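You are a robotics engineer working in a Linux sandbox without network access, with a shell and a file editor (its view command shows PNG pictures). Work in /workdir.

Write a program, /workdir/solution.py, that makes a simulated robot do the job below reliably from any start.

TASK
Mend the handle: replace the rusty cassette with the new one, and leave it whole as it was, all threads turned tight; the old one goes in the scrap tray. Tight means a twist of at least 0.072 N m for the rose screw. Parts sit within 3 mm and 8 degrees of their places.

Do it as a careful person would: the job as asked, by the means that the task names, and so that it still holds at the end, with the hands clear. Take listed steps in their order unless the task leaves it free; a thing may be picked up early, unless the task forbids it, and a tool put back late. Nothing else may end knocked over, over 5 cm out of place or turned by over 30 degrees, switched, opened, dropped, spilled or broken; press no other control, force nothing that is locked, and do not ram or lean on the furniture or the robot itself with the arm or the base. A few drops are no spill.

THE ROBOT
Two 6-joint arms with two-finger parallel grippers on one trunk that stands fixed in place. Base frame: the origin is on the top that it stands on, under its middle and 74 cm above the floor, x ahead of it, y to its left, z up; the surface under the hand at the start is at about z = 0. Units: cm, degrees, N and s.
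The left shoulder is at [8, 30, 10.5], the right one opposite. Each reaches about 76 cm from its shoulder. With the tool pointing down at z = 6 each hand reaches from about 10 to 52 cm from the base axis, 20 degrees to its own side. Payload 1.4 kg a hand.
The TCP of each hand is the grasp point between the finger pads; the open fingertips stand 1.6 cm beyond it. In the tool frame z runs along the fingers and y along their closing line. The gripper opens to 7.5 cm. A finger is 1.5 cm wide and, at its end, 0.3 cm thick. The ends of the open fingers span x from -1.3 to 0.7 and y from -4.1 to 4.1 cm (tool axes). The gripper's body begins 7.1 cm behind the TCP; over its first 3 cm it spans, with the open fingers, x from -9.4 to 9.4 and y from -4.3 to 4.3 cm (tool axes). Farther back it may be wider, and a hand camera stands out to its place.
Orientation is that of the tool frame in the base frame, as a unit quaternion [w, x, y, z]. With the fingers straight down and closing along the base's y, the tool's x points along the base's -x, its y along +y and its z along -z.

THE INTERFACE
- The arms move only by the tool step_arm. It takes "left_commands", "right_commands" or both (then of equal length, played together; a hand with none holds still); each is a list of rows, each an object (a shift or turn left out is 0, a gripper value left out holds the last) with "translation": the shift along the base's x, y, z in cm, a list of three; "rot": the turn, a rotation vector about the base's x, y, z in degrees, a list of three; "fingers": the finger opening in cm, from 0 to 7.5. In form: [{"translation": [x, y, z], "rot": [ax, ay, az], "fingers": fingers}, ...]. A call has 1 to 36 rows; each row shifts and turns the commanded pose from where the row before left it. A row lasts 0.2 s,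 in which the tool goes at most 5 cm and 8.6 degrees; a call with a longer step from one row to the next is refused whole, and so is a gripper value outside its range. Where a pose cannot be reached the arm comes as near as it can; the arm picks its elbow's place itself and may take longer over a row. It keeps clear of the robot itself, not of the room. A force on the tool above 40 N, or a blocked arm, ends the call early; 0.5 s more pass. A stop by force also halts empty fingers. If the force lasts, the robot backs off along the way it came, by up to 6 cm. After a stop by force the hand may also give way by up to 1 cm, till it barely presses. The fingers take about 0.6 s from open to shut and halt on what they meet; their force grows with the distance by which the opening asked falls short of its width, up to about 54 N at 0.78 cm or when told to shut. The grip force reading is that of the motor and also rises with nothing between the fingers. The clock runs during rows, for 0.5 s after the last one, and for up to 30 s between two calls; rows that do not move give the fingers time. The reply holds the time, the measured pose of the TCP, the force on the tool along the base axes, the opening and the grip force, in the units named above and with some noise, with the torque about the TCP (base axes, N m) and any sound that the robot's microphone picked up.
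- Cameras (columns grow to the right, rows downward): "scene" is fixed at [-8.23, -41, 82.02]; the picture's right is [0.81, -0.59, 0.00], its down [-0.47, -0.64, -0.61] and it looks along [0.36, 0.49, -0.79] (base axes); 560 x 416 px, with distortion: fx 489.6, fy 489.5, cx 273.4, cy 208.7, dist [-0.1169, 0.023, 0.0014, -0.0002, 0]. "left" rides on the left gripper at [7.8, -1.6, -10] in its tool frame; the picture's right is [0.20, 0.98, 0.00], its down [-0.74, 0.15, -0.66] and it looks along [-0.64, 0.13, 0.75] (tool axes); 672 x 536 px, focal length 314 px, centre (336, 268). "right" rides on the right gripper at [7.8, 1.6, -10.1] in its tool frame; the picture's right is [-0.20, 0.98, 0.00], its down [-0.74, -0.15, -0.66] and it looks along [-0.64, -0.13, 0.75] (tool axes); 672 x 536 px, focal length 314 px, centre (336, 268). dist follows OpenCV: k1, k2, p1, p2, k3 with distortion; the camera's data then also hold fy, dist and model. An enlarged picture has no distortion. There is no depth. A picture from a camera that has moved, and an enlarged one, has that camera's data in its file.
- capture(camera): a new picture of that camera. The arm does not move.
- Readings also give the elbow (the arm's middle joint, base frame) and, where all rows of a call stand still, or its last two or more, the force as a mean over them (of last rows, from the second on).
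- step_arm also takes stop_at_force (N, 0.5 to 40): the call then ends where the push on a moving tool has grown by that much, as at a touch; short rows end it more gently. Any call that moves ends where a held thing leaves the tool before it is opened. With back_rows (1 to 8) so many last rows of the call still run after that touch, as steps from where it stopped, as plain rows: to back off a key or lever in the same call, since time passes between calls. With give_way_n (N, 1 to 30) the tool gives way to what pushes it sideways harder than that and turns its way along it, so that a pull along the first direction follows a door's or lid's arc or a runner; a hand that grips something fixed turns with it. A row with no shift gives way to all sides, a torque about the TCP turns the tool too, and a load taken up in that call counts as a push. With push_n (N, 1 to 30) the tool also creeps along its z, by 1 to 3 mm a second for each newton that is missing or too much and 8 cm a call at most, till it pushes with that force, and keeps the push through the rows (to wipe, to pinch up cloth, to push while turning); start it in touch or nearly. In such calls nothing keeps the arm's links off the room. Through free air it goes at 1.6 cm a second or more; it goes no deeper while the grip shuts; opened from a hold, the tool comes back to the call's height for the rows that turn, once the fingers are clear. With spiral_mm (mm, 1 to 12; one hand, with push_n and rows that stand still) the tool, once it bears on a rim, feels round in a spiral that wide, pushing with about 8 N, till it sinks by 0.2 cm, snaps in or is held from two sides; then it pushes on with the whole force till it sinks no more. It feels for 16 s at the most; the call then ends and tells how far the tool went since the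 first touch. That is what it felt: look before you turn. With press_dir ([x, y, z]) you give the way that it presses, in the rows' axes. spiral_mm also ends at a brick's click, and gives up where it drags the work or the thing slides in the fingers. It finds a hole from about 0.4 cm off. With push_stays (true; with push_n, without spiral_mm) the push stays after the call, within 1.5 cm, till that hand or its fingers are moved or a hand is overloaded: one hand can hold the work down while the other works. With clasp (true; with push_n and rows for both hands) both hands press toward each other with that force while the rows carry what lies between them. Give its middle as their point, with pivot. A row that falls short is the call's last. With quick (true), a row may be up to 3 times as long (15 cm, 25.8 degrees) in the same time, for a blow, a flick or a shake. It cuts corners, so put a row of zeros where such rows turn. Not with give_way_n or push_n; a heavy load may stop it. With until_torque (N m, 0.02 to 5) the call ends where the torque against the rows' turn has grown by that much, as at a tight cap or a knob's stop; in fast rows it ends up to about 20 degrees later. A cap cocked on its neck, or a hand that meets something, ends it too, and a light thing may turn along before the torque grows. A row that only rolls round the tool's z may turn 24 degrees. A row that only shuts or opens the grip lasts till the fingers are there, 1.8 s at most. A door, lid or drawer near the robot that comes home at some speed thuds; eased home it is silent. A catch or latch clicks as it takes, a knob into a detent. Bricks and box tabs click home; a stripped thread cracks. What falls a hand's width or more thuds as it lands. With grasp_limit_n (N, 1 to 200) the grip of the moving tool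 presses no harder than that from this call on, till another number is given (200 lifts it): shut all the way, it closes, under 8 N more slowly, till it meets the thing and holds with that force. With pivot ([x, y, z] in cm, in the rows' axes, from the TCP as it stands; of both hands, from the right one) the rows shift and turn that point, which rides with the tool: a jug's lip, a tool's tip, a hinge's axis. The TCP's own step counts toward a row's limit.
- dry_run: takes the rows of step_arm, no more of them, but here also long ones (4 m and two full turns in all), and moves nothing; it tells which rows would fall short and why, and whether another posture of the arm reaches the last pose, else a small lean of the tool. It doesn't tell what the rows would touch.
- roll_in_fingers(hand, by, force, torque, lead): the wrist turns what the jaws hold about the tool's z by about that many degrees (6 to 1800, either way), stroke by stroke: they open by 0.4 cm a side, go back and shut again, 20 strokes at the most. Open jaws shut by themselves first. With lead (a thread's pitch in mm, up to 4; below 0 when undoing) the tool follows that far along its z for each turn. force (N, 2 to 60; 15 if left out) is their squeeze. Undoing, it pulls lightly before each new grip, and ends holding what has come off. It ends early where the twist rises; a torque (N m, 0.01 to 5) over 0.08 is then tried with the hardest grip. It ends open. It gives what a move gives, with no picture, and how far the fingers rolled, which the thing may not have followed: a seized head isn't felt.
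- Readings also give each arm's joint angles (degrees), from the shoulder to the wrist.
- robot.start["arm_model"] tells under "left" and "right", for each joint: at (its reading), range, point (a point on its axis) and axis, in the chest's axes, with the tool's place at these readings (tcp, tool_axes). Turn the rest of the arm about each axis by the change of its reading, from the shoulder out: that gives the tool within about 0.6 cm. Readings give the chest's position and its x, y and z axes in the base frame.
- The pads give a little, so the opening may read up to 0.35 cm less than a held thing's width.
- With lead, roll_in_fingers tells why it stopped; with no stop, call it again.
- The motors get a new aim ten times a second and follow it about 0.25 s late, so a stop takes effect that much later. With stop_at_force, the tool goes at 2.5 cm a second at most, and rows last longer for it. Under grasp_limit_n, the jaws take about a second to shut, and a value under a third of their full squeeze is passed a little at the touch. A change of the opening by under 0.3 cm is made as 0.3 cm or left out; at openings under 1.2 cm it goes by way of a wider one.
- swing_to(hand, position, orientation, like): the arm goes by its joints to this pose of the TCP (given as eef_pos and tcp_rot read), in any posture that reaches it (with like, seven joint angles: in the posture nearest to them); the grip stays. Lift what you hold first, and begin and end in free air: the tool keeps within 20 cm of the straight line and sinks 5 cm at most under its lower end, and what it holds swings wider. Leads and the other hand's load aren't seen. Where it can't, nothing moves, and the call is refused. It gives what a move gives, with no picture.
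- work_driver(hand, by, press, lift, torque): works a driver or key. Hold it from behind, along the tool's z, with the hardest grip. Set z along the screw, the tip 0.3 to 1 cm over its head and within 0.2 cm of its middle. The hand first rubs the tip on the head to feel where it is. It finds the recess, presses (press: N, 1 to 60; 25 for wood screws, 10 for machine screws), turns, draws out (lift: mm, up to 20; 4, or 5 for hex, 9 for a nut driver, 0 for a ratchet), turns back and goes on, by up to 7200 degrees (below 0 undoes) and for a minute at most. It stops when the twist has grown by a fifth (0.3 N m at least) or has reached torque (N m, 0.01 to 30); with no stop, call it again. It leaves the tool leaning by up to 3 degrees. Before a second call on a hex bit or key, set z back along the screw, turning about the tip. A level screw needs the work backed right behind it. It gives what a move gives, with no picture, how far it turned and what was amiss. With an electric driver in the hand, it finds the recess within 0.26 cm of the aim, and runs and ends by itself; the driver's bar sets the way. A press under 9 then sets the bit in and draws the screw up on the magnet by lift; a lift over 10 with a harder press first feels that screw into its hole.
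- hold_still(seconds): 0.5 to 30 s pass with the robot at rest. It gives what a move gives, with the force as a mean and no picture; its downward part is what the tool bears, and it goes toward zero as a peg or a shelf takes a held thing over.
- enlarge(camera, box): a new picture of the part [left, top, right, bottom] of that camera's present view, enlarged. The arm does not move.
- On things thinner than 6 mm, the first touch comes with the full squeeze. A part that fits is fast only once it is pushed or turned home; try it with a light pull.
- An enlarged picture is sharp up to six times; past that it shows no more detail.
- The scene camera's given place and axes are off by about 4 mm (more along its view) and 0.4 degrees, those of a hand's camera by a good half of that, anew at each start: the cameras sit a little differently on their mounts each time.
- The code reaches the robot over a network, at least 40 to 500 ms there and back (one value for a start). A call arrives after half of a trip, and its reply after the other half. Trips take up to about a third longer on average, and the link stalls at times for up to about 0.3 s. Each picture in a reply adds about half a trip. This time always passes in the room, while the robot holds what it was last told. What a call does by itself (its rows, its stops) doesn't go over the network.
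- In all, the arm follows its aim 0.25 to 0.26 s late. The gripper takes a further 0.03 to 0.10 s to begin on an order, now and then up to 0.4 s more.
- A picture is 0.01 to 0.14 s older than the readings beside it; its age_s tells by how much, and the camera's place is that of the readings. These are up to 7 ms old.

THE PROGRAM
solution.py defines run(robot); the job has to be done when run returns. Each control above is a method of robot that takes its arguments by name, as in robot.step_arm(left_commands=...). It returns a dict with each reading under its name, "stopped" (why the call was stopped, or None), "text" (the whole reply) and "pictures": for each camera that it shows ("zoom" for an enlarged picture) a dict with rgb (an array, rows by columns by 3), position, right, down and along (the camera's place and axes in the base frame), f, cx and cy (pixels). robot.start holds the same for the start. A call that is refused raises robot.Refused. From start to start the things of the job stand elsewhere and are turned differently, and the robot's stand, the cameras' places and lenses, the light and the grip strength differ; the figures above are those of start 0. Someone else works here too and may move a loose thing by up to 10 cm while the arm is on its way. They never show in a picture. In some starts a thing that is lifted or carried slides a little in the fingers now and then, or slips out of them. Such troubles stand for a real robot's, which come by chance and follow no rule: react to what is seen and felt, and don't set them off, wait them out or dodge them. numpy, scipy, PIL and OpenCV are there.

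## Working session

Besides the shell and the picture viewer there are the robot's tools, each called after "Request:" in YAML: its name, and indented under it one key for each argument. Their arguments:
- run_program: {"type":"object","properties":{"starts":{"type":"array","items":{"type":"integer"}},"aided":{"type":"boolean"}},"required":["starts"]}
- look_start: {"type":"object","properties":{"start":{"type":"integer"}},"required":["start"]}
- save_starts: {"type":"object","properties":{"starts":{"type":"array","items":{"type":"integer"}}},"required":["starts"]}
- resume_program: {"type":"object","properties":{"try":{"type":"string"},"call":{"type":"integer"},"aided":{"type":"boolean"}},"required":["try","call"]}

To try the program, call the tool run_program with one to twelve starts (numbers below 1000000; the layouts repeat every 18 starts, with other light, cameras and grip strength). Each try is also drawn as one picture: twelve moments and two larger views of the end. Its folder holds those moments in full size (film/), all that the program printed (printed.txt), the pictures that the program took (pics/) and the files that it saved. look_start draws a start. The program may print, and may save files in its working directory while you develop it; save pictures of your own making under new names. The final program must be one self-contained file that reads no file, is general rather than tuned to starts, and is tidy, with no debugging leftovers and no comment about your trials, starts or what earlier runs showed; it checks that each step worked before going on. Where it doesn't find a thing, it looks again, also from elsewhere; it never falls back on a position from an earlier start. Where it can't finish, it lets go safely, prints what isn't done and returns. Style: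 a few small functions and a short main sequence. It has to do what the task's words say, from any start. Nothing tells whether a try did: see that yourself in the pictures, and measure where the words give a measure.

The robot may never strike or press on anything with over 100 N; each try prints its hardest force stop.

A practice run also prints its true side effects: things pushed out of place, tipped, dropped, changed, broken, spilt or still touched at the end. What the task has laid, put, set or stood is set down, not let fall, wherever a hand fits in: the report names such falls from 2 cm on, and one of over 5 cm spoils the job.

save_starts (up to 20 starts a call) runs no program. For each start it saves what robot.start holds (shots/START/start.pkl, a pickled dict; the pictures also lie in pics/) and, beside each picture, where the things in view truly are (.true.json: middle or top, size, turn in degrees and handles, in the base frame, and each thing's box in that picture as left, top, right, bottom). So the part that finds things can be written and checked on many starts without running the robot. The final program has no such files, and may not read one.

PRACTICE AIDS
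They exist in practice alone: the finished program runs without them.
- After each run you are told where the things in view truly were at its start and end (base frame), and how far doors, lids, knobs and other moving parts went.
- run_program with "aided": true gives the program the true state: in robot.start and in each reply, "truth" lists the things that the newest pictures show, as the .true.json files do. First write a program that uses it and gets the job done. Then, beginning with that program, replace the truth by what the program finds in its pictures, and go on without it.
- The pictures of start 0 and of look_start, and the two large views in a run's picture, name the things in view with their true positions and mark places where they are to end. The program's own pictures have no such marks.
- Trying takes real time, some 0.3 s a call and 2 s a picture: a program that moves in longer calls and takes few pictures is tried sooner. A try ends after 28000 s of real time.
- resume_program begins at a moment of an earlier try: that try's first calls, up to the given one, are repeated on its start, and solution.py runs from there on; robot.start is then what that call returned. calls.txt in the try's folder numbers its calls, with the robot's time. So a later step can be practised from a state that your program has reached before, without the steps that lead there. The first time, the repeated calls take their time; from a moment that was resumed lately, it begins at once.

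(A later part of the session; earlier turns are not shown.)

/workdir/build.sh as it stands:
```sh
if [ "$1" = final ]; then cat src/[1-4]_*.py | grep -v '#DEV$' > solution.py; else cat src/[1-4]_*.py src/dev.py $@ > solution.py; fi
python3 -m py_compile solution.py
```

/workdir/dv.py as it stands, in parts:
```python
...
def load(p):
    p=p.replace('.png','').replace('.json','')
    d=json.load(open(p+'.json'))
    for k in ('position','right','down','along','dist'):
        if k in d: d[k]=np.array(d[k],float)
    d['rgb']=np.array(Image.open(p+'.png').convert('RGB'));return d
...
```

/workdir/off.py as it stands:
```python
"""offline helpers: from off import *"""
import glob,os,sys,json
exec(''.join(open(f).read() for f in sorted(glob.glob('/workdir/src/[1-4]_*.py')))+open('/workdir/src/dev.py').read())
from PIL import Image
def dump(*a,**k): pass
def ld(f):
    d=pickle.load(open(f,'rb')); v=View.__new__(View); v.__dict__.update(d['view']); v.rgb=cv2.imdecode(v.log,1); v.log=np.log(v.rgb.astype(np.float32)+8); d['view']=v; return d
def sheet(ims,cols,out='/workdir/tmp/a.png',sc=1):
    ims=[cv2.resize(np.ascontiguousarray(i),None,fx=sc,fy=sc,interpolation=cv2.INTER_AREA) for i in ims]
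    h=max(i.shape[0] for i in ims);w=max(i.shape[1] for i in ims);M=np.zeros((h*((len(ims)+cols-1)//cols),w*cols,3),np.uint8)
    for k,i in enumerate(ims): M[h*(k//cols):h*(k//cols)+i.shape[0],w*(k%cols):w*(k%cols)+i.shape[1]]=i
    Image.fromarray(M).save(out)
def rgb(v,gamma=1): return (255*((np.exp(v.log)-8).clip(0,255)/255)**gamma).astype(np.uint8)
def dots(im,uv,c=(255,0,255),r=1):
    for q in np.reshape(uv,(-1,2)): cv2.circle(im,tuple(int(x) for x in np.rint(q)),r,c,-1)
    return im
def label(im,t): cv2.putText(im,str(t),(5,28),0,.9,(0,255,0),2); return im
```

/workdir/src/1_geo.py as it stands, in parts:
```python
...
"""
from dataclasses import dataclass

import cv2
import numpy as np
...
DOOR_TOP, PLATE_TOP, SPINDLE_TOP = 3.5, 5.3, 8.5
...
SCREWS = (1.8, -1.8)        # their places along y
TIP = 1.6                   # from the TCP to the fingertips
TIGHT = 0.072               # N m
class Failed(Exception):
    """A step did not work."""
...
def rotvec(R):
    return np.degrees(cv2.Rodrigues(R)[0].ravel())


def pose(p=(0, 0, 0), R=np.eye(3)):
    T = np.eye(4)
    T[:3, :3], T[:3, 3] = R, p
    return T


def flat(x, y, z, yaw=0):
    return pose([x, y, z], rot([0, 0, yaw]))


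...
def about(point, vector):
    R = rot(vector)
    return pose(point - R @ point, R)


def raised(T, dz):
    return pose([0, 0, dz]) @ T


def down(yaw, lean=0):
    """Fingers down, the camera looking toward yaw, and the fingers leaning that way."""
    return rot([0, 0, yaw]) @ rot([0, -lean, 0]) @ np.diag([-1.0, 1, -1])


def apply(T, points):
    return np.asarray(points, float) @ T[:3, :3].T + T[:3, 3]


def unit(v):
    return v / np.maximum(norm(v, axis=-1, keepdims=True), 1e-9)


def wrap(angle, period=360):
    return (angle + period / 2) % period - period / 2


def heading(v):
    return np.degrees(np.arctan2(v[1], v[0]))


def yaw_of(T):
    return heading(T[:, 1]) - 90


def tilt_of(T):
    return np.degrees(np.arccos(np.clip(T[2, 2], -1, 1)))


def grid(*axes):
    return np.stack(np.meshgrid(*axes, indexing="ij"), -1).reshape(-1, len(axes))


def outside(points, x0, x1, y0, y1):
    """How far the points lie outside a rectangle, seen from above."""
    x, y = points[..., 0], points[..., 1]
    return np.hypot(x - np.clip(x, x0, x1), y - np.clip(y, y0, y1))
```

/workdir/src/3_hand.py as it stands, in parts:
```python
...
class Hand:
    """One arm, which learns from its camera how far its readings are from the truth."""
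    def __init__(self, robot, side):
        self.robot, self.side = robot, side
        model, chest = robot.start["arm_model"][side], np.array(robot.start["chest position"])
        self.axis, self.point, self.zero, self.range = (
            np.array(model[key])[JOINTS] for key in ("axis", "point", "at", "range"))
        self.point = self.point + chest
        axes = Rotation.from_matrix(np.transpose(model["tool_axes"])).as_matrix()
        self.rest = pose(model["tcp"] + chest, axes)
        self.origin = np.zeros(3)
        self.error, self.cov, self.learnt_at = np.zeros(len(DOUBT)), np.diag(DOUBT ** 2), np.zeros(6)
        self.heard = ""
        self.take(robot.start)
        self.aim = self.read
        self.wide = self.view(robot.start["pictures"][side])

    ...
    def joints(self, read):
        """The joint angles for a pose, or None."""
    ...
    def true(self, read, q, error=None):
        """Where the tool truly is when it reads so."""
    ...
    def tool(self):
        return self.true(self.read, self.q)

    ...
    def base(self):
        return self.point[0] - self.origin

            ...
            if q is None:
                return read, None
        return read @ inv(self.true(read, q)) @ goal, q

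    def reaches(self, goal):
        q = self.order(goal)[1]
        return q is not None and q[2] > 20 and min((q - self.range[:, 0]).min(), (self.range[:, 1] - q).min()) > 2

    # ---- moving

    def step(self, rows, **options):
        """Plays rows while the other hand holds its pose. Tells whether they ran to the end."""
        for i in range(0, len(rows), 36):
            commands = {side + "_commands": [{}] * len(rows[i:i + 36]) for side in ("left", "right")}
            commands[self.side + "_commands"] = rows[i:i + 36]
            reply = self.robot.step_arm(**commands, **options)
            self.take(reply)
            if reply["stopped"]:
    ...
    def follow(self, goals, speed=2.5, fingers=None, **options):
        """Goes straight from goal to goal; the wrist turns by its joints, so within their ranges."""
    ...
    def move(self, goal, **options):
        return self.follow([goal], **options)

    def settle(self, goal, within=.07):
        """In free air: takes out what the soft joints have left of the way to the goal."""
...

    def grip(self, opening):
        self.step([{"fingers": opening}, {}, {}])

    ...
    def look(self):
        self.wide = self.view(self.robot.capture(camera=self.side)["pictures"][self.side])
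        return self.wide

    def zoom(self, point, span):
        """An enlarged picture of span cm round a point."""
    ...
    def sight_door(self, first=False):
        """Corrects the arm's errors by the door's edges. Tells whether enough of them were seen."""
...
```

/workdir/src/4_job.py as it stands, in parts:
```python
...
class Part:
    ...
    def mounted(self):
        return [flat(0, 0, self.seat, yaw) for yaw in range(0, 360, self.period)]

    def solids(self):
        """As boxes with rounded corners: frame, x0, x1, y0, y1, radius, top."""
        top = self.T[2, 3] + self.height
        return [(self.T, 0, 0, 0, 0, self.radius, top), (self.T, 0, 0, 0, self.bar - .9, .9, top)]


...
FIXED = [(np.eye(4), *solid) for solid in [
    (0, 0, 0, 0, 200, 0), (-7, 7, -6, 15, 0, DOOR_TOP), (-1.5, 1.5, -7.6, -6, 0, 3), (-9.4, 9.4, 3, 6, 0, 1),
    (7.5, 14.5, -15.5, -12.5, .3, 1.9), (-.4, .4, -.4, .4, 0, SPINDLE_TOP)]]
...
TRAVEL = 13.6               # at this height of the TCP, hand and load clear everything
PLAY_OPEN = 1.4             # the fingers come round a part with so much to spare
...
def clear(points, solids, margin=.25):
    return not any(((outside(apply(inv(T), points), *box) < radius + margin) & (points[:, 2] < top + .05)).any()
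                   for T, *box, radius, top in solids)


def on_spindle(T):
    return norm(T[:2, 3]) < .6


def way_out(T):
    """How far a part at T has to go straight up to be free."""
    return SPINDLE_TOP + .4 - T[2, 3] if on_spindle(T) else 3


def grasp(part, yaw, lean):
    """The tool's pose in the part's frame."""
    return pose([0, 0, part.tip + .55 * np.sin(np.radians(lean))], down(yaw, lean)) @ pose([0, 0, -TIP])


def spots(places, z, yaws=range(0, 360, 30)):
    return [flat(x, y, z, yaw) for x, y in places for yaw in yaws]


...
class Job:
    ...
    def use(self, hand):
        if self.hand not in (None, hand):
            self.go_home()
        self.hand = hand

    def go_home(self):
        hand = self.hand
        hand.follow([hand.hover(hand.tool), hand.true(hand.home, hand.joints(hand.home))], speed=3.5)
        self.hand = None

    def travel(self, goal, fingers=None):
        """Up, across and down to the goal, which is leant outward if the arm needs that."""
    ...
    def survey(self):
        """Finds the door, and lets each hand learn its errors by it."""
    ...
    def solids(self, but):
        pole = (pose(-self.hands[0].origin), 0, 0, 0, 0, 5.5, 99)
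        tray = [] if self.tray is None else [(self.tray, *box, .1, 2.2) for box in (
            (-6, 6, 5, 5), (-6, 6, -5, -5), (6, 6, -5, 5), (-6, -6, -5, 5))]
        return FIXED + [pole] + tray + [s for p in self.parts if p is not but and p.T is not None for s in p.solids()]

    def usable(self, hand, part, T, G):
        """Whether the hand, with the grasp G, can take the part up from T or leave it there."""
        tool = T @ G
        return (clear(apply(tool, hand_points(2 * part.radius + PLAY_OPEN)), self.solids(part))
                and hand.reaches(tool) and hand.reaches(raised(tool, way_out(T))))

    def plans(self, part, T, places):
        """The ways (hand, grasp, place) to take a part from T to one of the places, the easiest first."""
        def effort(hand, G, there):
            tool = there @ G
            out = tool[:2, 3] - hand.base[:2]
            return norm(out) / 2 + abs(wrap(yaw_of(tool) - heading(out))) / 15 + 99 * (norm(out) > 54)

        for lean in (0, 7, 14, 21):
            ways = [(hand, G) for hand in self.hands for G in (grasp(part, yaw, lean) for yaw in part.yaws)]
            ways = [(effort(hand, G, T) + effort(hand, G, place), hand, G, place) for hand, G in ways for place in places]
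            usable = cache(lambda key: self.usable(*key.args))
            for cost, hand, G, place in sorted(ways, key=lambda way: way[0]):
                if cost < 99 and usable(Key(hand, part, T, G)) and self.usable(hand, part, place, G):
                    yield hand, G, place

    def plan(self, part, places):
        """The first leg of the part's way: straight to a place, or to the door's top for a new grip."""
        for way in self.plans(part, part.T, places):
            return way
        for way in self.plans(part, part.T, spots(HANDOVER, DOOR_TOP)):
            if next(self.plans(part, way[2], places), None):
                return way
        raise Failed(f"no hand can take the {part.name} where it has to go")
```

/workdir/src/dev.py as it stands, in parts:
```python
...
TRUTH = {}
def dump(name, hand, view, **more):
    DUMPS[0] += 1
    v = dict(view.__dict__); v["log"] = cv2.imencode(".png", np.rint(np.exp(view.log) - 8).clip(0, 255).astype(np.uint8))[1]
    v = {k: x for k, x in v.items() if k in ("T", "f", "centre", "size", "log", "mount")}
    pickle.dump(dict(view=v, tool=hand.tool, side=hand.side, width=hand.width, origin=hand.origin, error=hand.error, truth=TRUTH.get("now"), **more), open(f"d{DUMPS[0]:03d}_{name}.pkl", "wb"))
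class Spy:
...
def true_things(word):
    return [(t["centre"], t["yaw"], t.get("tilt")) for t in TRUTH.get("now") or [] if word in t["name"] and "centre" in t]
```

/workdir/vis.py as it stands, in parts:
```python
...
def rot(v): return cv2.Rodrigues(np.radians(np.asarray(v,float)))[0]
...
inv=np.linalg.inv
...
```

```bash
cd /workdir && python3 - <<'E'
s=open('src/4_job.py').read()
s=s[:s.index('    def plans(self')]
s+='''    def plans(self, part, T, places):
        """The ways (hand, grasp, place) to take a part from T to one of the places, the easiest first."""
        for lean in (0, 7, 14, 21):
            ways = [(hand, grasp(part, yaw, lean)) for hand in self.hands for yaw in part.yaws]
            for hand, G in sorted(ways, key=lambda way: way[0].effort(T @ way[1]) + min(
                    way[0].effort(place @ way[1]) for place in places)):
                if self.usable(hand, part, T, G):
                    yield from ((hand, G, place) for place in self.fit_for(hand, part, G, places))

    def fit_for(self, hand, part, G, places):
        places = sorted(places, key=lambda place: hand.effort(place @ G))
        return (place for place in places if self.usable(hand, part, place, G))

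    def plan(self, part, places):
        """The first leg of the part's way: straight to a place, or to the door's top for a new grip."""
        for way in self.plans(part, part.T, places):
            return way
        for spot in self.free(part, spots(HANDOVER, DOOR_TOP, range(0, 180, 30))):
            if next(self.plans(part, spot, places), None):
                for way in self.plans(part, part.T, [spot, spot @ flat(0, 0, 0, 180)]):
                    return way
        raise Failed(f"no hand can take the {part.name} where it has to go")

    def free(self, part, places):
        body = np.r_[circle(part.radius, part.height)[0], grid([-.9, .9], np.linspace(0, part.bar, 6), [part.height])]
        body[:, 2] -= .8
        return [place for place in places if clear(apply(place, body), self.solids(part)[len(FIXED):], .5)]

    # ---- moving parts

    def bring(self, part, places):
        """Takes the part to one of the places."""
        for _ in range(8):
            try:
                if self.held is None:
                    hand, G, place = self.plan(part, places)
                    print("PLAN", part.name, hand.side, "yaw", round(yaw_of(part.T @ G)), "->", round(yaw_of(place @ G)), "lean", round(180 - tilt_of(G)), place[:3, 3], TRUTH.get("t"), "call", TRUTH.get("n"))  #DEV
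                    self.use(hand)
                    if not self.pick(part, G):
                        continue
                self.put(part, place)
                if any(near(part.T, place, part.period) for place in places):
                    return
            except Failed as trouble:
                print(f"{part.name}: {trouble}")
                raise  #DEV
        raise Failed(f"the {part.name} could not be moved")

    def pick(self, part, G):
        hand, expected = self.hand, part.T
        self.travel(raised(part.T @ G, way_out(part.T)), fingers=min(7.5, 2 * part.radius + PLAY_OPEN))
        hand.sight_door()
        self.locate(part)
        if not near(part.T, expected, part.period):
            return False
        goal = part.T @ G
        hand.settle(raised(goal, min(way_out(part.T), part.height + .3)), .12)
        if not hand.move(goal, speed=.8, stop_at_force=12):
            raise Failed("the fingers met something")
        hand.settle(goal)
        hand.grip(0)
        print("   gripped", hand.width, hand.force, (inv(goal) @ hand.tool)[:3, 3])  #DEV
        if abs(hand.width - 2 * part.radius) > .5:
            raise Failed("it is not between the fingers")
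        self.held = inv(G)
        if not hand.move(raised(goal, way_out(part.T)), speed=.8):
            raise Failed("it does not come up")
        print("   lifted", hand.width, hand.force, (inv(raised(goal, way_out(part.T))) @ hand.tool)[:3, 3])  #DEV
        return True

    def put(self, part, place):
        hand = self.hand
        self.travel(raised(place, way_out(place) + .5) @ inv(self.held))
        hand.sight_door()
        self.see_held(part)
        goal = place @ inv(self.held)
        hand.settle(raised(goal, way_out(place) - .1 if on_spindle(place) else 2), .05)
        hand.move(raised(goal, -.2), speed=.4, stop_at_force=8)
        print("   lowered", hand.force, (hand.tool - goal)[:3, 3], rotvec(hand.tool[:3, :3] @ goal[:3, :3].T))  #DEV
        if on_spindle(place):
            self.seat(part, goal)
        if (hand.tool - goal)[2, 3] > (.25 if on_spindle(place) else .8):
            raise Failed("it does not go down")
        part.T, self.held = place, None
        hand.grip(min(7.5, 2 * part.radius + PLAY_OPEN))
        hand.move(raised(goal, way_out(place)))
        self.locate(part)

    def seat(self, part, goal):
        hand = self.hand
        if part is self.plate:
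            hand.follow([flat(0, 0, .15, yaw) @ goal for yaw in (0, 2, 4, 2, 0, -2, -4, -2, 0, 2, 0)], stop_at_force=15)
        if part.hold > 12:
            hand.move(raised(goal, -part.hold / 25), speed=.2, stop_at_force=min(part.hold, 38))
            print("   pressed", hand.force, (hand.tool - goal)[:3, 3], hand.width)  #DEV
        hand.move(goal)
        print("   seated", hand.force, (hand.tool - goal)[:3, 3], hand.width)  #DEV

    # ---- screws

    def reach_screw(self, y):
        """Sets the fingers round the screw at y. Gives the hand's angle of turn each way from there."""
        def at(yaw, z=PLATE_TOP):
            return pose([0, y, z + TIP], down(90 * np.sign(y) + yaw))

        def stroke(hand):
            runs = groupby(range(-88, 89, 8), lambda yaw: hand.reaches(at(yaw, PLATE_TOP + .6)))
            return max((list(run) for reached, run in runs if reached), key=len, default=[])

        hand = max(self.hands, key=lambda hand: len(stroke(hand)) + 2 * (hand is self.hand))
        yaws = stroke(hand)
        if len(yaws) < 4:
            raise Failed("no hand reaches the screws")
        yaw = min(yaws, key=lambda yaw: abs(abs(yaw) - 24))
        print("SCREW", y, hand.side, yaws[0], yaws[-1], yaw, TRUTH.get("t"), "call", TRUTH.get("n"))  #DEV
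        self.use(hand)
        self.travel(at(yaw, SPINDLE_TOP + 1.5), fingers=1.7)
        hand.sight_door()
        hand.follow([hand.within_reach(at(yaw, z)) for z in (SPINDLE_TOP + .3, 7.7)], speed=1, stop_at_force=10)
        hand.settle(hand.within_reach(at(yaw, 7.7)), .05)
        dump("screw", hand, hand.zoom([0, y, PLATE_TOP], 7))  #DEV
        hand.move(at(yaw, PLATE_TOP + .6), speed=.4, stop_at_force=8)
        hand.settle(at(yaw, PLATE_TOP + .6), .05)
        hand.move(at(yaw, PLATE_TOP - .5), speed=.1, stop_at_force=4)
        print("   touch", hand.force, hand.tool[:3, 3])  #DEV
        level = hand.tool[2, 3] - TIP
        if abs(level - PLATE_TOP) > .3:
            raise Failed("the fingers do not come down round the screw")
        hand.settle(at(yaw, level + .08), .05)
        print("   ready", hand.force, hand.tool[:3, 3])  #DEV
        return yaws[0] - yaw, yaws[-1] - yaw

    def turn_screw(self, y, turns):
        """Turns the screw at y to the left, or (turns < 0) to the right till it is tight."""
        first, last = self.reach_screw(y)[::int(np.sign(turns))]
        hand, back, twists = self.hand, first, []
        rest = hand.read[:3, 3]
        for i in range(int(abs(360 * turns / (last - first))) + 1):
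            rows = [{"fingers": 1.25}] + hand.roll(back) + [{}, {"fingers": 0}] + hand.roll(last - first) + [{}, {}]
            done, back = hand.step(rows, stop_at_force=15), first - last
            print("    ", i, hand.read[:3, 3] - rest, hand.force, hand.twist, hand.width, TRUTH["t"])  #DEV
            if not done or norm(hand.read[:3, 3] - rest) > .5 or not .55 < hand.width < 1:
                raise Failed("the fingers have lost the screw")
            twists.append(hand.twist)
            if turns < 0 and len(twists) > 2 and min(twists[-3:]) > TIGHT:
                break
        hand.step([{"fingers": 1.25}] + hand.roll(np.clip(0, min(first, last), max(first, last)) - last) + [{}])
        hand.follow([hand.within_reach(raised(hand.tool, dz)) for dz in (1, 2, 4)], speed=1, stop_at_force=15)
        dump("screwed", hand, hand.look()); print("   TRUE", true_things("rose screw"), [t["foot_top_z"] for t in TRUTH.get("now") or [] if t["name"] == "rose screw"])  #DEV


HANDOVER = [(-2, 12), (2, 12)]


def near(A, B, period):
    return norm((A - B)[:3, 3]) < .8 and abs(wrap(yaw_of(A) - yaw_of(B), period)) < 8


def run(robot):
    robot = Spy(robot)  #DEV
    job = Job(robot)
    STATE["job"] = job  #DEV
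    job.survey()
    job.find_tray()
    job.find(job.new)
    job.bring(job.lever, job.free(job.lever, spots([(5.3, -7.6), (-5.3, -7.6)], .8, [0])))
    job.bring(job.cover, job.free(job.cover, spots([(4, 7)], DOOR_TOP, [0])))
    for y in SCREWS:
        job.turn_screw(y, 7.7)
    job.bring(job.plate, job.free(job.plate, spots([(-4.1, 5.4)], DOOR_TOP, [0])))
    job.bring(job.rusty, [job.tray @ spot for spot in spots([(0, 0)], .4)])
    job.bring(job.new, job.new.mounted())
    job.bring(job.plate, job.plate.mounted())
    for y in SCREWS:
        job.turn_screw(y, -10)
    job.bring(job.cover, job.cover.mounted())
    job.bring(job.lever, job.lever.mounted())
    job.go_home()
'''
open('src/4_job.py','w').write(s)

s=open('src/1_geo.py').read()
s=s.replace("from dataclasses import dataclass\n","from dataclasses import dataclass\nfrom itertools import groupby\n")
s=s.replace('''def outside(''','''def circle(radius, z, y=0, count=48):
    """Points of a level circle, and its direction at each."""
    a = np.arange(count) * 2 * np.pi / count
    return np.c_[radius * np.cos(a), y + radius * np.sin(a), z + 0 * a], np.c_[-np.sin(a), np.cos(a), 0 * a]


def outside(''')
open('src/1_geo.py','w').write(s)

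s=open('src/3_hand.py').read()
s=s.replace("        self.aim = self.read\n        self.wide","        self.aim = self.home = self.read\n        self.wide")
s=s.replace('''    # ---- moving
''','''    def effort(self, goal):
        """Grows with the reach and with the wrist's roll."""
        out = goal[:2, 3] - self.base[:2]
        return norm(out) / 2 + abs(wrap(yaw_of(goal) - heading(out))) / 15

    def within_reach(self, goal):
        """The goal, leant outward as far as the arm needs that."""
        x, y = unit(goal[:2, 3] - self.base[:2])
        for lean in range(0, 46, 3):
            leant = about(goal[:3, 3], [lean * y, -lean * x, 0]) @ goal
            if self.reaches(leant):
                return leant
        raise Failed(f"the {self.side} hand cannot reach {goal[:3, 3].round(1)}")

    def hover(self, T):
        return self.within_reach(raised(T, TRAVEL - T[2, 3]))

    # ---- moving
''')
s=s.replace('''    def grip(self, opening):''','''    def roll(self, angle):
        """Rows that turn the hand to the left about its own axis."""
        count = int(abs(angle) / 23.9) + 1
        turn = -self.aim[:3, 2] * angle
        self.aim = about(self.aim[:3, 3], turn) @ self.aim
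        return [{"rot": (turn / count).tolist()}] * count

    def grip(self, opening):''')
open('src/3_hand.py','w').write(s)
E
cat >> src/dev.py <<'E'
STATE = {}
NAMES = {"lever": "door lever", "cover": "rose cover", "plate": "rose plate"}
def spindle():
    c = [t for t in TRUTH["start"] if t["name"] == "rose cover"][0]["centre"]
    return np.array([c[0], c[1], 0])
def true_pose(name, truth=None):
    for t in truth or TRUTH.get("now") or []:
        if t["name"] == NAMES.get(name, name) and "centre" in t:
            T = flat(*(np.r_[t["centre"][:2], t["foot_top_z"][0]] - spindle()), t["yaw"] + (0 if name == "scrap tray" else 90))
            return T @ pose([0, -4.93, 0]) if name == "lever" else T
E
cat > stub.py <<'E'
def _locate(self, part):
    view = self.hand.zoom(apply(part.T, [0, part.bar / 4, part.height / 2]), 8 + part.bar / 2)
    T = true_pose(part.name)
    dump("locate", self.hand, view, part=part.name, T=part.T, true=T)
    print("   locate", part.name, part.T[:3, 3], round(yaw_of(part.T)), None if T is None else (T[:3, 3], round(yaw_of(T))), true_things(NAMES.get(part.name, part.name)))
    if T is not None and not on_spindle(part.T): part.T = T @ flat(0, 0, 0, part.period * round(wrap(yaw_of(part.T) - yaw_of(T)) / part.period))
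def _held(self, part):
    E = self.hand.tool @ self.held
    view = self.hand.zoom(apply(E, [0, part.bar / 4, part.height / 2]), 8 + part.bar / 2)
    T = true_pose(part.name)
    dump("held", self.hand, view, part=part.name, T=E, true=T)
    print("   held", part.name, E[:3, 3], round(yaw_of(E)), round(tilt_of(E)), None if T is None else (T[:3, 3], round(yaw_of(T))), true_things(NAMES.get(part.name, part.name)))
def _find(self, part): part.T = true_pose(part.name, TRUTH["start"])
def _tray(self): self.tray = true_pose("scrap tray", TRUTH["start"])
Job.locate, Job.see_held, Job.find, Job.find_tray = _locate, _held, _find, _tray
E
sh build.sh stub.py; python3 - <<'E'
import pickle
d=pickle.load(open('/workdir/shots/5/start.pkl','rb'))
print({k:(v if k not in('pictures','text','arm_model') else '...') for k,v in d.items()})
print(d['arm_model']['right'])
E
```

```text
{'stopped': None, 'text': '...', 'time_s': 0.0, 'left_eef_pos': [39.81, 29.76, 13.25], 'left_tcp_rot': [0.001, -0.001, 1.0, -0.002], 'left_force': [-0.8, -0.6, 0.0], 'left_moment': [-0.01, 0.0, -0.01], 'left_grip_width': 7.49, 'left_finger_force': 0.0, 'left_joint angles': [0.3, 24.9, 0.0, 72.3, 82.6, 89.8, 0.3], 'left_elbow': [19.09, 29.89, 34.39], 'right_eef_pos': [39.89, -29.75, 13.06], 'right_tcp_rot': [0.002, 0.001, 1.0, 0.002], 'right_force': [-0.6, -0.5, 0.1], 'right_moment': [-0.01, 0.01, 0.0], 'right_grip_width': 7.49, 'right_finger_force': 0.1, 'right_joint angles': [0.3, 24.9, 0.0, 72.7, 82.2, 89.8, 0.4], 'right_elbow': [19.09, -29.9, 34.38], 'chest position': [0.0, 0.01, 10.51], 'chest axes': [[1.0, 0.0, 0.0], [0.0, 1.0, 0.0], [0.0, 0.0, 1.0]], 'pictures': '...', 'arm_model': '...'}
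{'at': [0.25, 24.93, 0.0, 72.73, 82.18, 89.79, 0.37], 'range': [[-148.0, 173.0], [-88.0, 118.0], [0.0, 0.0], [2.0, 175.0], [-88.0, 88.0], [2.0, 178.0], [-118.0, 118.0]], 'point': [[6.0, -30.0, -4.09], [8.0, -29.99, 0.0], [8.0, -29.99, 0.0], [19.13, -29.94, 23.94], [44.21, -29.83, 26.62], [48.18, -29.81, 19.23], [44.24, -29.82, 15.69]], 'axis': [[0.0, 0.0, 1.0], [-0.0044, 1.0, 0.0], [0.0, 0.0, 0.0], [-0.0044, 1.0, 0.0], [-0.0044, 1.0, 0.0], [-1.0, -0.0044, -0.0028], [0.0028, 0.0036, -1.0]], 'slides': [False, False, False, False, False, False, False], 'tcp': [39.88, -29.76, 2.58], 'tool_axes': [[-1.0, 0.002, -0.0028], [0.002, 1.0, 0.0036], [0.0028, 0.0036, -1.0]]}
```

```bash
cd /workdir && cat > fake.py <<'E'
from off import *
import io,contextlib
def truth_of(s):
    T={}
    for f in glob.glob(f'shots/{s}/pics/*.true.json'):
        for t in json.load(open(f))['things']:
            if 'centre' in t: T[t['name']]=t
    if 'new cassette' not in T: T['new cassette']=dict(name='new cassette',centre=[30,-33,.5],yaw=40,foot_top_z=[0,1])
    return list(T.values())
class Fake:
    Refused=RuntimeError
    def __init__(s,n):
        s.start=pickle.load(open(f'shots/{n}/start.pkl','rb')); s.start['truth']=truth_of(n)
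        s.h={k:Hand(s,k) for k in('left','right')}; s.T={k:h.read.copy() for k,h in s.h.items()}; s.w=dict(left=7.5,right=7.5); s.t=0; s.bad=0; s.q={k:h.q for k,h in s.h.items()}
    def step_arm(s,left_commands,right_commands,**o):
        stop=None
        for k,rows in(('left',left_commands),('right',right_commands)):
            for r in rows:
                t,v=np.array(r.get('translation',[0,0,0.])),np.array(r.get('rot',[0,0,0.]))
                pure=norm(t)==0 and norm(v)>0 and abs(abs(unit(v)@s.T[k][:3,2])-1)<1e-4
                assert norm(t)<=5 and norm(v)<=(24 if pure else 8.6),(t,v)
                s.T[k]=pose(s.T[k][:3,3]+t,rot(v)@s.T[k][:3,:3])
                if 'fingers' in r:
                    s.w[k]=r['fingers']
                    if r['fingers']==0:
                        f=sys._getframe()
                        while f and 'part' not in f.f_locals: f=f.f_back
                        s.w[k]=2*f.f_locals['part'].radius if f else .77
                if norm(t)+norm(v)>0:
                    q=s.h[k].joints(s.T[k]); h=s.h[k]
                    if q is None or min((q-h.range[:,0]).min(),(h.range[:,1]-q).min())<-1: s.bad+=1; print('      BAD',k,s.T[k][:3,3],q)
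                    else: s.q[k]=q
                if o.get('stop_at_force')==4 and s.T[k][2,3]<PLATE_TOP+TIP and norm(t)>0: stop='touch'; break
        s.t+=.2*len(rows)+.9
        r=dict(stopped=stop,time_s=s.t)
        for k in s.T:
            x,y,z,w=Rotation.from_matrix(s.T[k][:3,:3]).as_quat(); q=s.q[k]
            r.update({k+'_tcp_rot':[w,x,y,z],k+'_eef_pos':s.T[k][:3,3],k+'_joint angles':[*q[:2],0,*q[2:]],k+'_grip_width':s.w[k],k+'_force':[0,0,0],k+'_moment':[0,0,0]})
        return r
def sd(self,first=False): self.origin[:]=spindle(); return True
Hand.sight_door=sd; Hand.sight_tip=lambda *a:True; Hand.zoom=Hand.look=lambda *a:None
exec(open('stub.py').read())
Job.locate=Job.see_held=lambda *a:None
for n in map(int,sys.argv[1:]):
    f=Fake(n); o=io.StringIO(); t=time.time()
    with contextlib.redirect_stdout(o):
        try: run(f)
        except Failed as e: print('FAILED',e)
    print('==',n,'sim',round(f.t),'cpu',round(time.time()-t),'bad',f.bad)
    print('\n'.join(l[:100] for l in o.getvalue().split('\n') if l[:4] in('PLAN','SCRE','FAIL')or'BAD'in l)[:2500])
E
OMP_NUM_THREADS=1 timeout 300 python3 fake.py 5 16
```

```text
Traceback (most recent call last):
  File "/workdir/fake.py", line 47, in <module>
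    try: run(f)
         ~~~^^^
  File "<string>", line 817, in run
  File "<string>", line 683, in bring
  File "<string>", line 663, in plan
  File "<string>", line 652, in plans
  File "<string>", line 652, in <lambda>
ValueError: min() iterable argument is empty
```

```bash
cd /workdir && cat src/[1-4]_*.py | sed -n 817p
```

```text
    job.bring(job.plate, job.free(job.plate, spots([(-4.1, 5.4)], DOOR_TOP, [0])))
```

```bash
cd /workdir && python3 - <<'E'
s=open('src/4_job.py').read()
s=s.replace("spots([(4, 7)], DOOR_TOP, [0])","spots(PARKING, DOOR_TOP, [0])").replace("spots([(-4.1, 5.4)], DOOR_TOP, [0])","spots(PARKING, DOOR_TOP, [0])")
s=s.replace("HANDOVER = [(-2, 12), (2, 12)]","HANDOVER = [(0, 12.2)]\nPARKING = [(4, 7), (-4, 7)]")
s=s.replace("top = self.T[2, 3] + self.height\n","top = self.T[2, 3] + max(self.height, 2.9 * (self.name == \"plate\"))\n")
open('src/4_job.py','w').write(s)
E
export OMP_NUM_THREADS=1; (timeout 500 python3 fake.py 0 1 2 3 4 5 6 7 8 > tmp/f1.txt 2>&1 & timeout 500 python3 fake.py 9 10 11 12 13 14 15 16 17 > tmp/f2.txt 2>&1; wait); cat tmp/f1.txt tmp/f2.txt | cut -c1-75 | sed 's/PLAN //; s/ cassette//; s/  */ /g; s/\] .*/]/' | awk '/^==/{printf "\n%s\n",$0;next}{printf "%s | ",$0}'
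```

```text
== 0 sim 756 cpu 4 bad 0
lever right yaw 90 -> 90 lean 0 [-5.3 -7.6 0.8] | cover right yaw 75 -> 75 lean 0 [-4. 7. 3.5] | SCREW 1.8 right -88 80 -24 60.399999999999984 call 26 | SCREW -1.8 right 8 88 24 161.7999999999999 call 50 | plate right yaw 45 -> 45 lean 0 [4. 7. 3.5] | rusty left yaw -75 -> -31 lean 14 [10.6 28.3 0.4] | new right yaw -5 -> 45 lean 0 [0. 0. 3.5] | plate right yaw 45 -> 45 lean 0 [0. 0. 4.5] | SCREW 1.8 right -88 80 -24 399.0999999999999 call 137 | SCREW -1.8 right 8 88 24 526.0000000000003 call 166 | cover right yaw 75 -> 75 lean 0 [0. 0. 3.5] | lever right yaw 90 -> 90 lean 0 [0. 0. 6.1] | 
== 1 sim 672 cpu 3 bad 0
lever right yaw 90 -> 90 lean 0 [-5.3 -7.6 0.8] | cover right yaw 75 -> 75 lean 0 [-4. 7. 3.5] | SCREW 1.8 right -88 80 -24 59.999999999999986 call 26 | SCREW -1.8 left -88 88 -24 161.1999999999999 call 50 | plate left yaw -45 -> -45 lean 0 [4. 7. 3.5] | rusty left yaw -45 -> -1 lean 0 [10.5 30.3 0.4] | new right yaw 24 -> 45 lean 0 [0. 0. 3.5] | plate left yaw -45 -> -45 lean 0 [0. 0. 4.5] | SCREW 1.8 right -88 80 -24 357.29999999999984 call 119 | SCREW -1.8 left -88 88 -24 489.30000000000035 call 149 | cover right yaw 75 -> 75 lean 0 [0. 0. 3.5] | lever right yaw 90 -> 90 lean 0 [0. 0. 6.1] | 
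== 2 sim 718 cpu 5 bad 0
lever right yaw 90 -> 90 lean 0 [-5.3 -7.6 0.8] | cover right yaw 75 -> 75 lean 0 [-4. 7. 3.5] | SCREW 1.8 right -88 48 -24 60.999999999999986 call 26 | SCREW -1.8 right -16 88 24 166.00000000000003 call 54 | plate right yaw 15 -> 15 lean 0 [4. 7. 3.5] | rusty right yaw 15 -> 23 lean 21 [16.9 25.3 0.4] | new right yaw -43 -> 60 lean 0 [0. 0. 3.5] | plate right yaw 15 -> 15 lean 0 [0. 0. 4.5] | SCREW 1.8 right -88 48 -24 381.1 call 131 | SCREW -1.8 right -16 88 24 512.9000000000003 call 165 | cover right yaw 75 -> 75 lean 0 [0. 0. 3.5] | lever right yaw 90 -> 90 lean 0 [0. 0. 6.1] | 
== 3 sim 722 cpu 5 bad 0
lever right yaw 90 -> 90 lean 0 [-5.3 -7.6 0.8] | cover right yaw 75 -> 75 lean 0 [-4. 7. 3.5] | SCREW 1.8 right -88 72 -24 61.199999999999996 call 26 | SCREW -1.8 right 0 88 24 160.49999999999997 call 51 | plate right yaw 45 -> 45 lean 0 [4. 7. 3.5] | rusty right yaw 45 -> 67 lean 21 [ 8.2 35. 0.4] | new right yaw -28 -> -30 lean 0 [0. 0. 3.5] | plate right yaw 45 -> 45 lean 0 [0. 0. 4.5] | SCREW 1.8 right -88 72 -24 386.70000000000005 call 133 | SCREW -1.8 right 0 88 24 509.6999999999998 call 163 | cover right yaw 75 -> 75 lean 0 [0. 0. 3.5] | lever right yaw 90 -> 90 lean 0 [0. 0. 6.1] | 
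== 4 sim 673 cpu 2 bad 0
lever right yaw 90 -> 90 lean 0 [-5.3 -7.6 0.8] | cover right yaw 75 -> 75 lean 0 [-4. 7. 3.5] | SCREW 1.8 right -88 80 -24 59.999999999999986 call 26 | SCREW -1.8 left -88 88 -24 161.3999999999999 call 50 | plate left yaw -45 -> -45 lean 0 [4. 7. 3.5] | rusty left yaw -60 -> -21 lean 0 [ 8.3 23.4 0.4] | new right yaw 84 -> 45 lean 0 [0. 0. 3.5] | plate left yaw -45 -> -45 lean 0 [0. 0. 4.5] | SCREW 1.8 right -88 80 -24 358.0999999999999 call 119 | SCREW -1.8 left -88 88 -24 489.90000000000043 call 149 | cover right yaw 75 -> 75 lean 0 [0. 0. 3.5] | lever right yaw 90 -> 90 lean 0 [0. 0. 6.1] | 
== 5 sim 751 cpu 4 bad 0
lever right yaw 90 -> 90 lean 0 [-5.3 -7.6 0.8] | cover right yaw 75 -> 75 lean 0 [-4. 7. 3.5] | SCREW 1.8 right -88 72 -24 59.999999999999986 call 26 | SCREW -1.8 right 8 88 24 159.09999999999997 call 51 | plate right yaw 0 -> 0 lean 0 [4. 7. 3.5] | rusty left yaw -60 -> -15 lean 14 [13.1 31.9 0.4] | new right yaw -27 -> 45 lean 0 [0. 0. 3.5] | plate right yaw 0 -> 0 lean 0 [0. 0. 4.5] | SCREW 1.8 right -88 72 -24 396.8 call 138 | SCREW -1.8 right 8 88 24 520.9999999999998 call 168 | cover right yaw 75 -> 75 lean 0 [0. 0. 3.5] | lever right yaw 90 -> 90 lean 0 [0. 0. 6.1] | 
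== 6 sim 752 cpu 4 bad 0
lever right yaw 90 -> 90 lean 0 [-5.3 -7.6 0.8] | cover right yaw 75 -> 75 lean 0 [-4. 7. 3.5] | SCREW 1.8 right -88 72 -24 59.79999999999999 call 26 | SCREW -1.8 right 8 88 24 159.29999999999995 call 51 | plate right yaw 0 -> 0 lean 0 [4. 7. 3.5] | rusty left yaw -60 -> -24 lean 14 [14.9 17.5 0.4] | new right yaw 62 -> 30 lean 0 [0. 0. 3.5] | plate right yaw 0 -> 0 lean 0 [0. 0. 4.5] | SCREW 1.8 right -88 72 -24 397.59999999999997 call 138 | SCREW -1.8 right 8 88 24 521.7999999999998 call 168 | cover right yaw 75 -> 75 lean 0 [0. 0. 3.5] | lever right yaw 90 -> 90 lean 0 [0. 0. 6.1] | 
== 7 sim 754 cpu 4 bad 0
lever right yaw 90 -> 90 lean 0 [-5.3 -7.6 0.8] | cover right yaw 75 -> 75 lean 0 [-4. 7. 3.5] | SCREW 1.8 right -88 72 -24 59.999999999999986 call 26 | SCREW -1.8 right 8 88 24 159.29999999999998 call 51 | plate right yaw 0 -> 0 lean 0 [4. 7. 3.5] | rusty left yaw -60 -> -19 lean 14 [12.1 30.7 0.4] | new right yaw 20 -> -255 lean 0 [0. 0. 3.5] | plate right yaw 0 -> 0 lean 0 [0. 0. 4.5] | SCREW 1.8 right -88 72 -24 399.40000000000003 call 138 | SCREW -1.8 right 8 88 24 523.3999999999999 call 168 | cover right yaw 75 -> 75 lean 0 [0. 0. 3.5] | lever right yaw 90 -> 90 lean 0 [0. 0. 6.1] | 
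== 8 sim 671 cpu 2 bad 0
lever right yaw 90 -> 90 lean 0 [-5.3 -7.6 0.8] | cover right yaw 75 -> 75 lean 0 [-4. 7. 3.5] | SCREW 1.8 right -88 80 -24 59.999999999999986 call 26 | SCREW -1.8 left -88 88 -24 161.1999999999999 call 50 | plate left yaw -45 -> -45 lean 0 [4. 7. 3.5] | rusty left yaw -60 -> -7 lean 0 [12.9 30.7 0.4] | new right yaw 26 -> 30 lean 0 [0. 0. 3.5] | plate left yaw -45 -> -45 lean 0 [0. 0. 4.5] | SCREW 1.8 right -88 80 -24 356.8999999999999 call 119 | SCREW -1.8 left -88 88 -24 488.50000000000045 call 149 | cover right yaw 75 -> 75 lean 0 [0. 0. 3.5] | lever right yaw 90 -> 90 lean 0 [0. 0. 6.1] | 
== 9 sim 346 cpu 4 bad 0
lever right yaw 90 -> 90 lean 0 [-5.3 -7.6 0.8] | cover right yaw 75 -> 75 lean 0 [-4. 7. 3.5] | SCREW 1.8 right -88 72 -24 59.79999999999999 call 26 | SCREW -1.8 right 8 88 24 159.29999999999995 call 51 | plate right yaw 0 -> 0 lean 0 [4. 7. 3.5] | rusty left yaw -45 -> -11 lean 14 [ 8.6 27.4 0.4] | FAILED no hand can take the new where it has to go | 
== 10 sim 733 cpu 5 bad 0
lever right yaw 90 -> 90 lean 0 [-5.3 -7.6 0.8] | cover right yaw 75 -> 75 lean 0 [-4. 7. 3.5] | SCREW 1.8 right -88 64 -24 60.39999999999999 call 26 | SCREW -1.8 right 0 88 24 164.19999999999996 call 52 | plate right yaw 30 -> 30 lean 0 [4. 7. 3.5] | rusty left yaw -60 -> -9 lean 21 [10. 31.9 0.4] | new right yaw -270 -> 15 lean 0 [0. 0. 3.5] | plate right yaw 30 -> 30 lean 0 [0. 0. 4.5] | SCREW 1.8 right -88 64 -24 392.40000000000003 call 136 | SCREW -1.8 right 0 88 24 520.0999999999998 call 167 | cover right yaw 75 -> 75 lean 0 [0. 0. 3.5] | lever right yaw 90 -> 90 lean 0 [0. 0. 6.1] | 
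== 11 sim 673 cpu 3 bad 0
lever right yaw 90 -> 90 lean 0 [-5.3 -7.6 0.8] | cover right yaw 75 -> 75 lean 0 [-4. 7. 3.5] | SCREW 1.8 right -88 80 -24 59.79999999999998 call 26 | SCREW -1.8 left -88 88 -24 161.1999999999999 call 50 | plate left yaw -45 -> -45 lean 0 [4. 7. 3.5] | rusty left yaw -60 -> 0 lean 0 [ 8.3 32.9 0.4] | new right yaw 78 -> 45 lean 0 [0. 0. 3.5] | plate left yaw -45 -> -45 lean 0 [0. 0. 4.5] | SCREW 1.8 right -88 80 -24 358.09999999999997 call 119 | SCREW -1.8 left -88 88 -24 490.1000000000005 call 149 | cover right yaw 75 -> 75 lean 0 [0. 0. 3.5] | lever right yaw 90 -> 90 lean 0 [0. 0. 6.1] | 
== 12 sim 712 cpu 3 bad 0
lever right yaw 90 -> 90 lean 0 [-5.3 -7.6 0.8] | cover right yaw 75 -> 75 lean 0 [-4. 7. 3.5] | SCREW 1.8 right -88 64 -24 61.999999999999986 call 26 | SCREW -1.8 right -16 88 24 166.19999999999993 call 52 | plate right yaw 30 -> 30 lean 0 [4. 7. 3.5] | rusty right yaw 15 -> 45 lean 0 [10.5 23.2 0.4] | new right yaw -3 -> 30 lean 0 [0. 0. 3.5] | plate right yaw 30 -> 30 lean 0 [0. 0. 4.5] | SCREW 1.8 right -88 64 -24 378.2999999999999 call 129 | SCREW -1.8 right -16 88 24 505.99999999999966 call 160 | cover right yaw 75 -> 75 lean 0 [0. 0. 3.5] | lever right yaw 90 -> 90 lean 0 [0. 0. 6.1] | 
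== 13 sim 771 cpu 5 bad 0
lever right yaw 90 -> 90 lean 0 [-5.3 -7.6 0.8] | cover right yaw 75 -> 75 lean 0 [-4. 7. 3.5] | SCREW 1.8 right -88 56 -24 60.59999999999999 call 26 | SCREW -1.8 right -8 88 24 169.29999999999993 call 53 | plate right yaw 30 -> 30 lean 0 [4. 7. 3.5] | rusty right yaw 30 -> 30 lean 0 [ 0. 12.2 3.5] | rusty left yaw -135 -> -25 lean 0 [ 8.1 32.4 0.4] | new right yaw 44 -> -15 lean 0 [0. 0. 3.5] | plate right yaw 30 -> 30 lean 0 [0. 0. 4.5] | SCREW 1.8 right -88 56 -24 417.1999999999998 call 144 | SCREW -1.8 right -8 88 24 554.3 call 177 | cover right yaw 75 -> 75 lean 0 [0. 0. 3.5] | lever right yaw 90 -> 90 lean 0 [0. 0. 6.1] | 
== 14 sim 751 cpu 4 bad 0
lever right yaw 90 -> 90 lean 0 [-5.3 -7.6 0.8] | cover right yaw 75 -> 75 lean 0 [-4. 7. 3.5] | SCREW 1.8 right -88 72 -24 59.999999999999986 call 26 | SCREW -1.8 right 8 88 24 159.29999999999998 call 51 | plate right yaw 0 -> 0 lean 0 [4. 7. 3.5] | rusty left yaw -60 -> -7 lean 14 [12.5 33.4 0.4] | new right yaw 69 -> 0 lean 0 [0. 0. 3.5] | plate right yaw 0 -> 0 lean 0 [0. 0. 4.5] | SCREW 1.8 right -88 72 -24 396.99999999999994 call 138 | SCREW -1.8 right 8 88 24 520.9999999999998 call 168 | cover right yaw 75 -> 75 lean 0 [0. 0. 3.5] | lever right yaw 90 -> 90 lean 0 [0. 0. 6.1] | 
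== 15 sim 672 cpu 2 bad 0
lever right yaw 90 -> 90 lean 0 [-5.3 -7.6 0.8] | cover right yaw 75 -> 75 lean 0 [-4. 7. 3.5] | SCREW 1.8 right -88 80 -24 59.999999999999986 call 26 | SCREW -1.8 left -88 88 -24 161.1999999999999 call 50 | plate left yaw -45 -> -45 lean 0 [4. 7. 3.5] | rusty left yaw -60 -> -3 lean 0 [13. 32. 0.4] | new right yaw 33 -> 15 lean 0 [0. 0. 3.5] | plate left yaw -45 -> -45 lean 0 [0. 0. 4.5] | SCREW 1.8 right -88 80 -24 357.8999999999999 call 119 | SCREW -1.8 left -88 88 -24 489.50000000000045 call 149 | cover right yaw 75 -> 75 lean 0 [0. 0. 3.5] | lever right yaw 90 -> 90 lean 0 [0. 0. 6.1] | 
== 16 sim 792 cpu 3 bad 0
lever left yaw -90 -> -90 lean 0 [-5.3 -7.6 0.8] | cover left yaw -75 -> -75 lean 0 [-4. 7. 3.5] | SCREW 1.8 left -88 -16 -24 63.499999999999986 call 27 | SCREW -1.8 left -72 88 -24 217.7 call 73 | plate left yaw -45 -> -45 lean 0 [4. 7. 3.5] | rusty left yaw -45 -> 1 lean 0 [16.2 29. 0.4] | new right yaw 8 -> -195 lean 0 [0. 0. 3.5] | plate left yaw -45 -> -45 lean 0 [0. 0. 4.5] | SCREW 1.8 left -88 -16 -24 420.0999999999999 call 143 | SCREW -1.8 left -72 88 -24 615.3 call 201 | cover left yaw -75 -> -75 lean 0 [0. 0. 3.5] | lever left yaw -90 -> -90 lean 0 [0. 0. 6.1] | 
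== 17 sim 776 cpu 6 bad 18
lever right yaw 90 -> 90 lean 0 [-5.3 -7.6 0.8] | cover right yaw 75 -> 75 lean 0 [-4. 7. 3.5] | SCREW 1.8 right -88 56 -24 60.79999999999999 call 26 | SCREW -1.8 right -8 88 24 169.29999999999993 call 53 | plate right yaw 30 -> 30 lean 0 [4. 7. 3.5] | rusty right yaw 30 -> 30 lean 0 [ 0. 12.2 3.5] | rusty left yaw 30 -> -118 lean 0 [17.7 29.1 0.4] |  BAD left [35.95 -2.48 13.6 ] |  BAD left [36.69 -1.78 13.6 ] |  BAD left [37.42 -1.08 13.6 ] |  BAD left [38.16 -0.37 13.6 ] |  BAD left [38.9 0.33 13.6 ] |  BAD left [39.64 1.04 13.6 ] |  BAD left [40.38 1.74 13.6 ] |  BAD left [41.11 2.45 13.6 ] |  BAD left [41.85 3.15 13.6 ] |  BAD left [42.59 3.85 13.6 ] |  BAD left [43.33 4.56 13.6 ] |  BAD left [44.06 5.26 13.6 ] |  BAD left [44.8 5.97 13.6 ] |  BAD left [45.54 6.67 13.6 ] |  BAD left [46.28 7.38 13.6 ] |  BAD left [47.01 8.08 13.6 ] |  BAD left [47.75 8.78 13.6 ] |  BAD left [48.49 9.49 13.6 ] | new right yaw 44 -> 15 lean 0 [0. 0. 3.5] | plate right yaw 30 -> 30 lean 0 [0. 0. 4.5] | SCREW 1.8 right -88 56 -24 421.5999999999999 call 144 | SCREW -1.8 right -8 88 24 558.9000000000002 call 177 | cover right yaw 75 -> 75 lean 0 [0. 0. 3.5] | lever right yaw 90 -> 90 lean 0 [0. 0. 6.1] | 
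```

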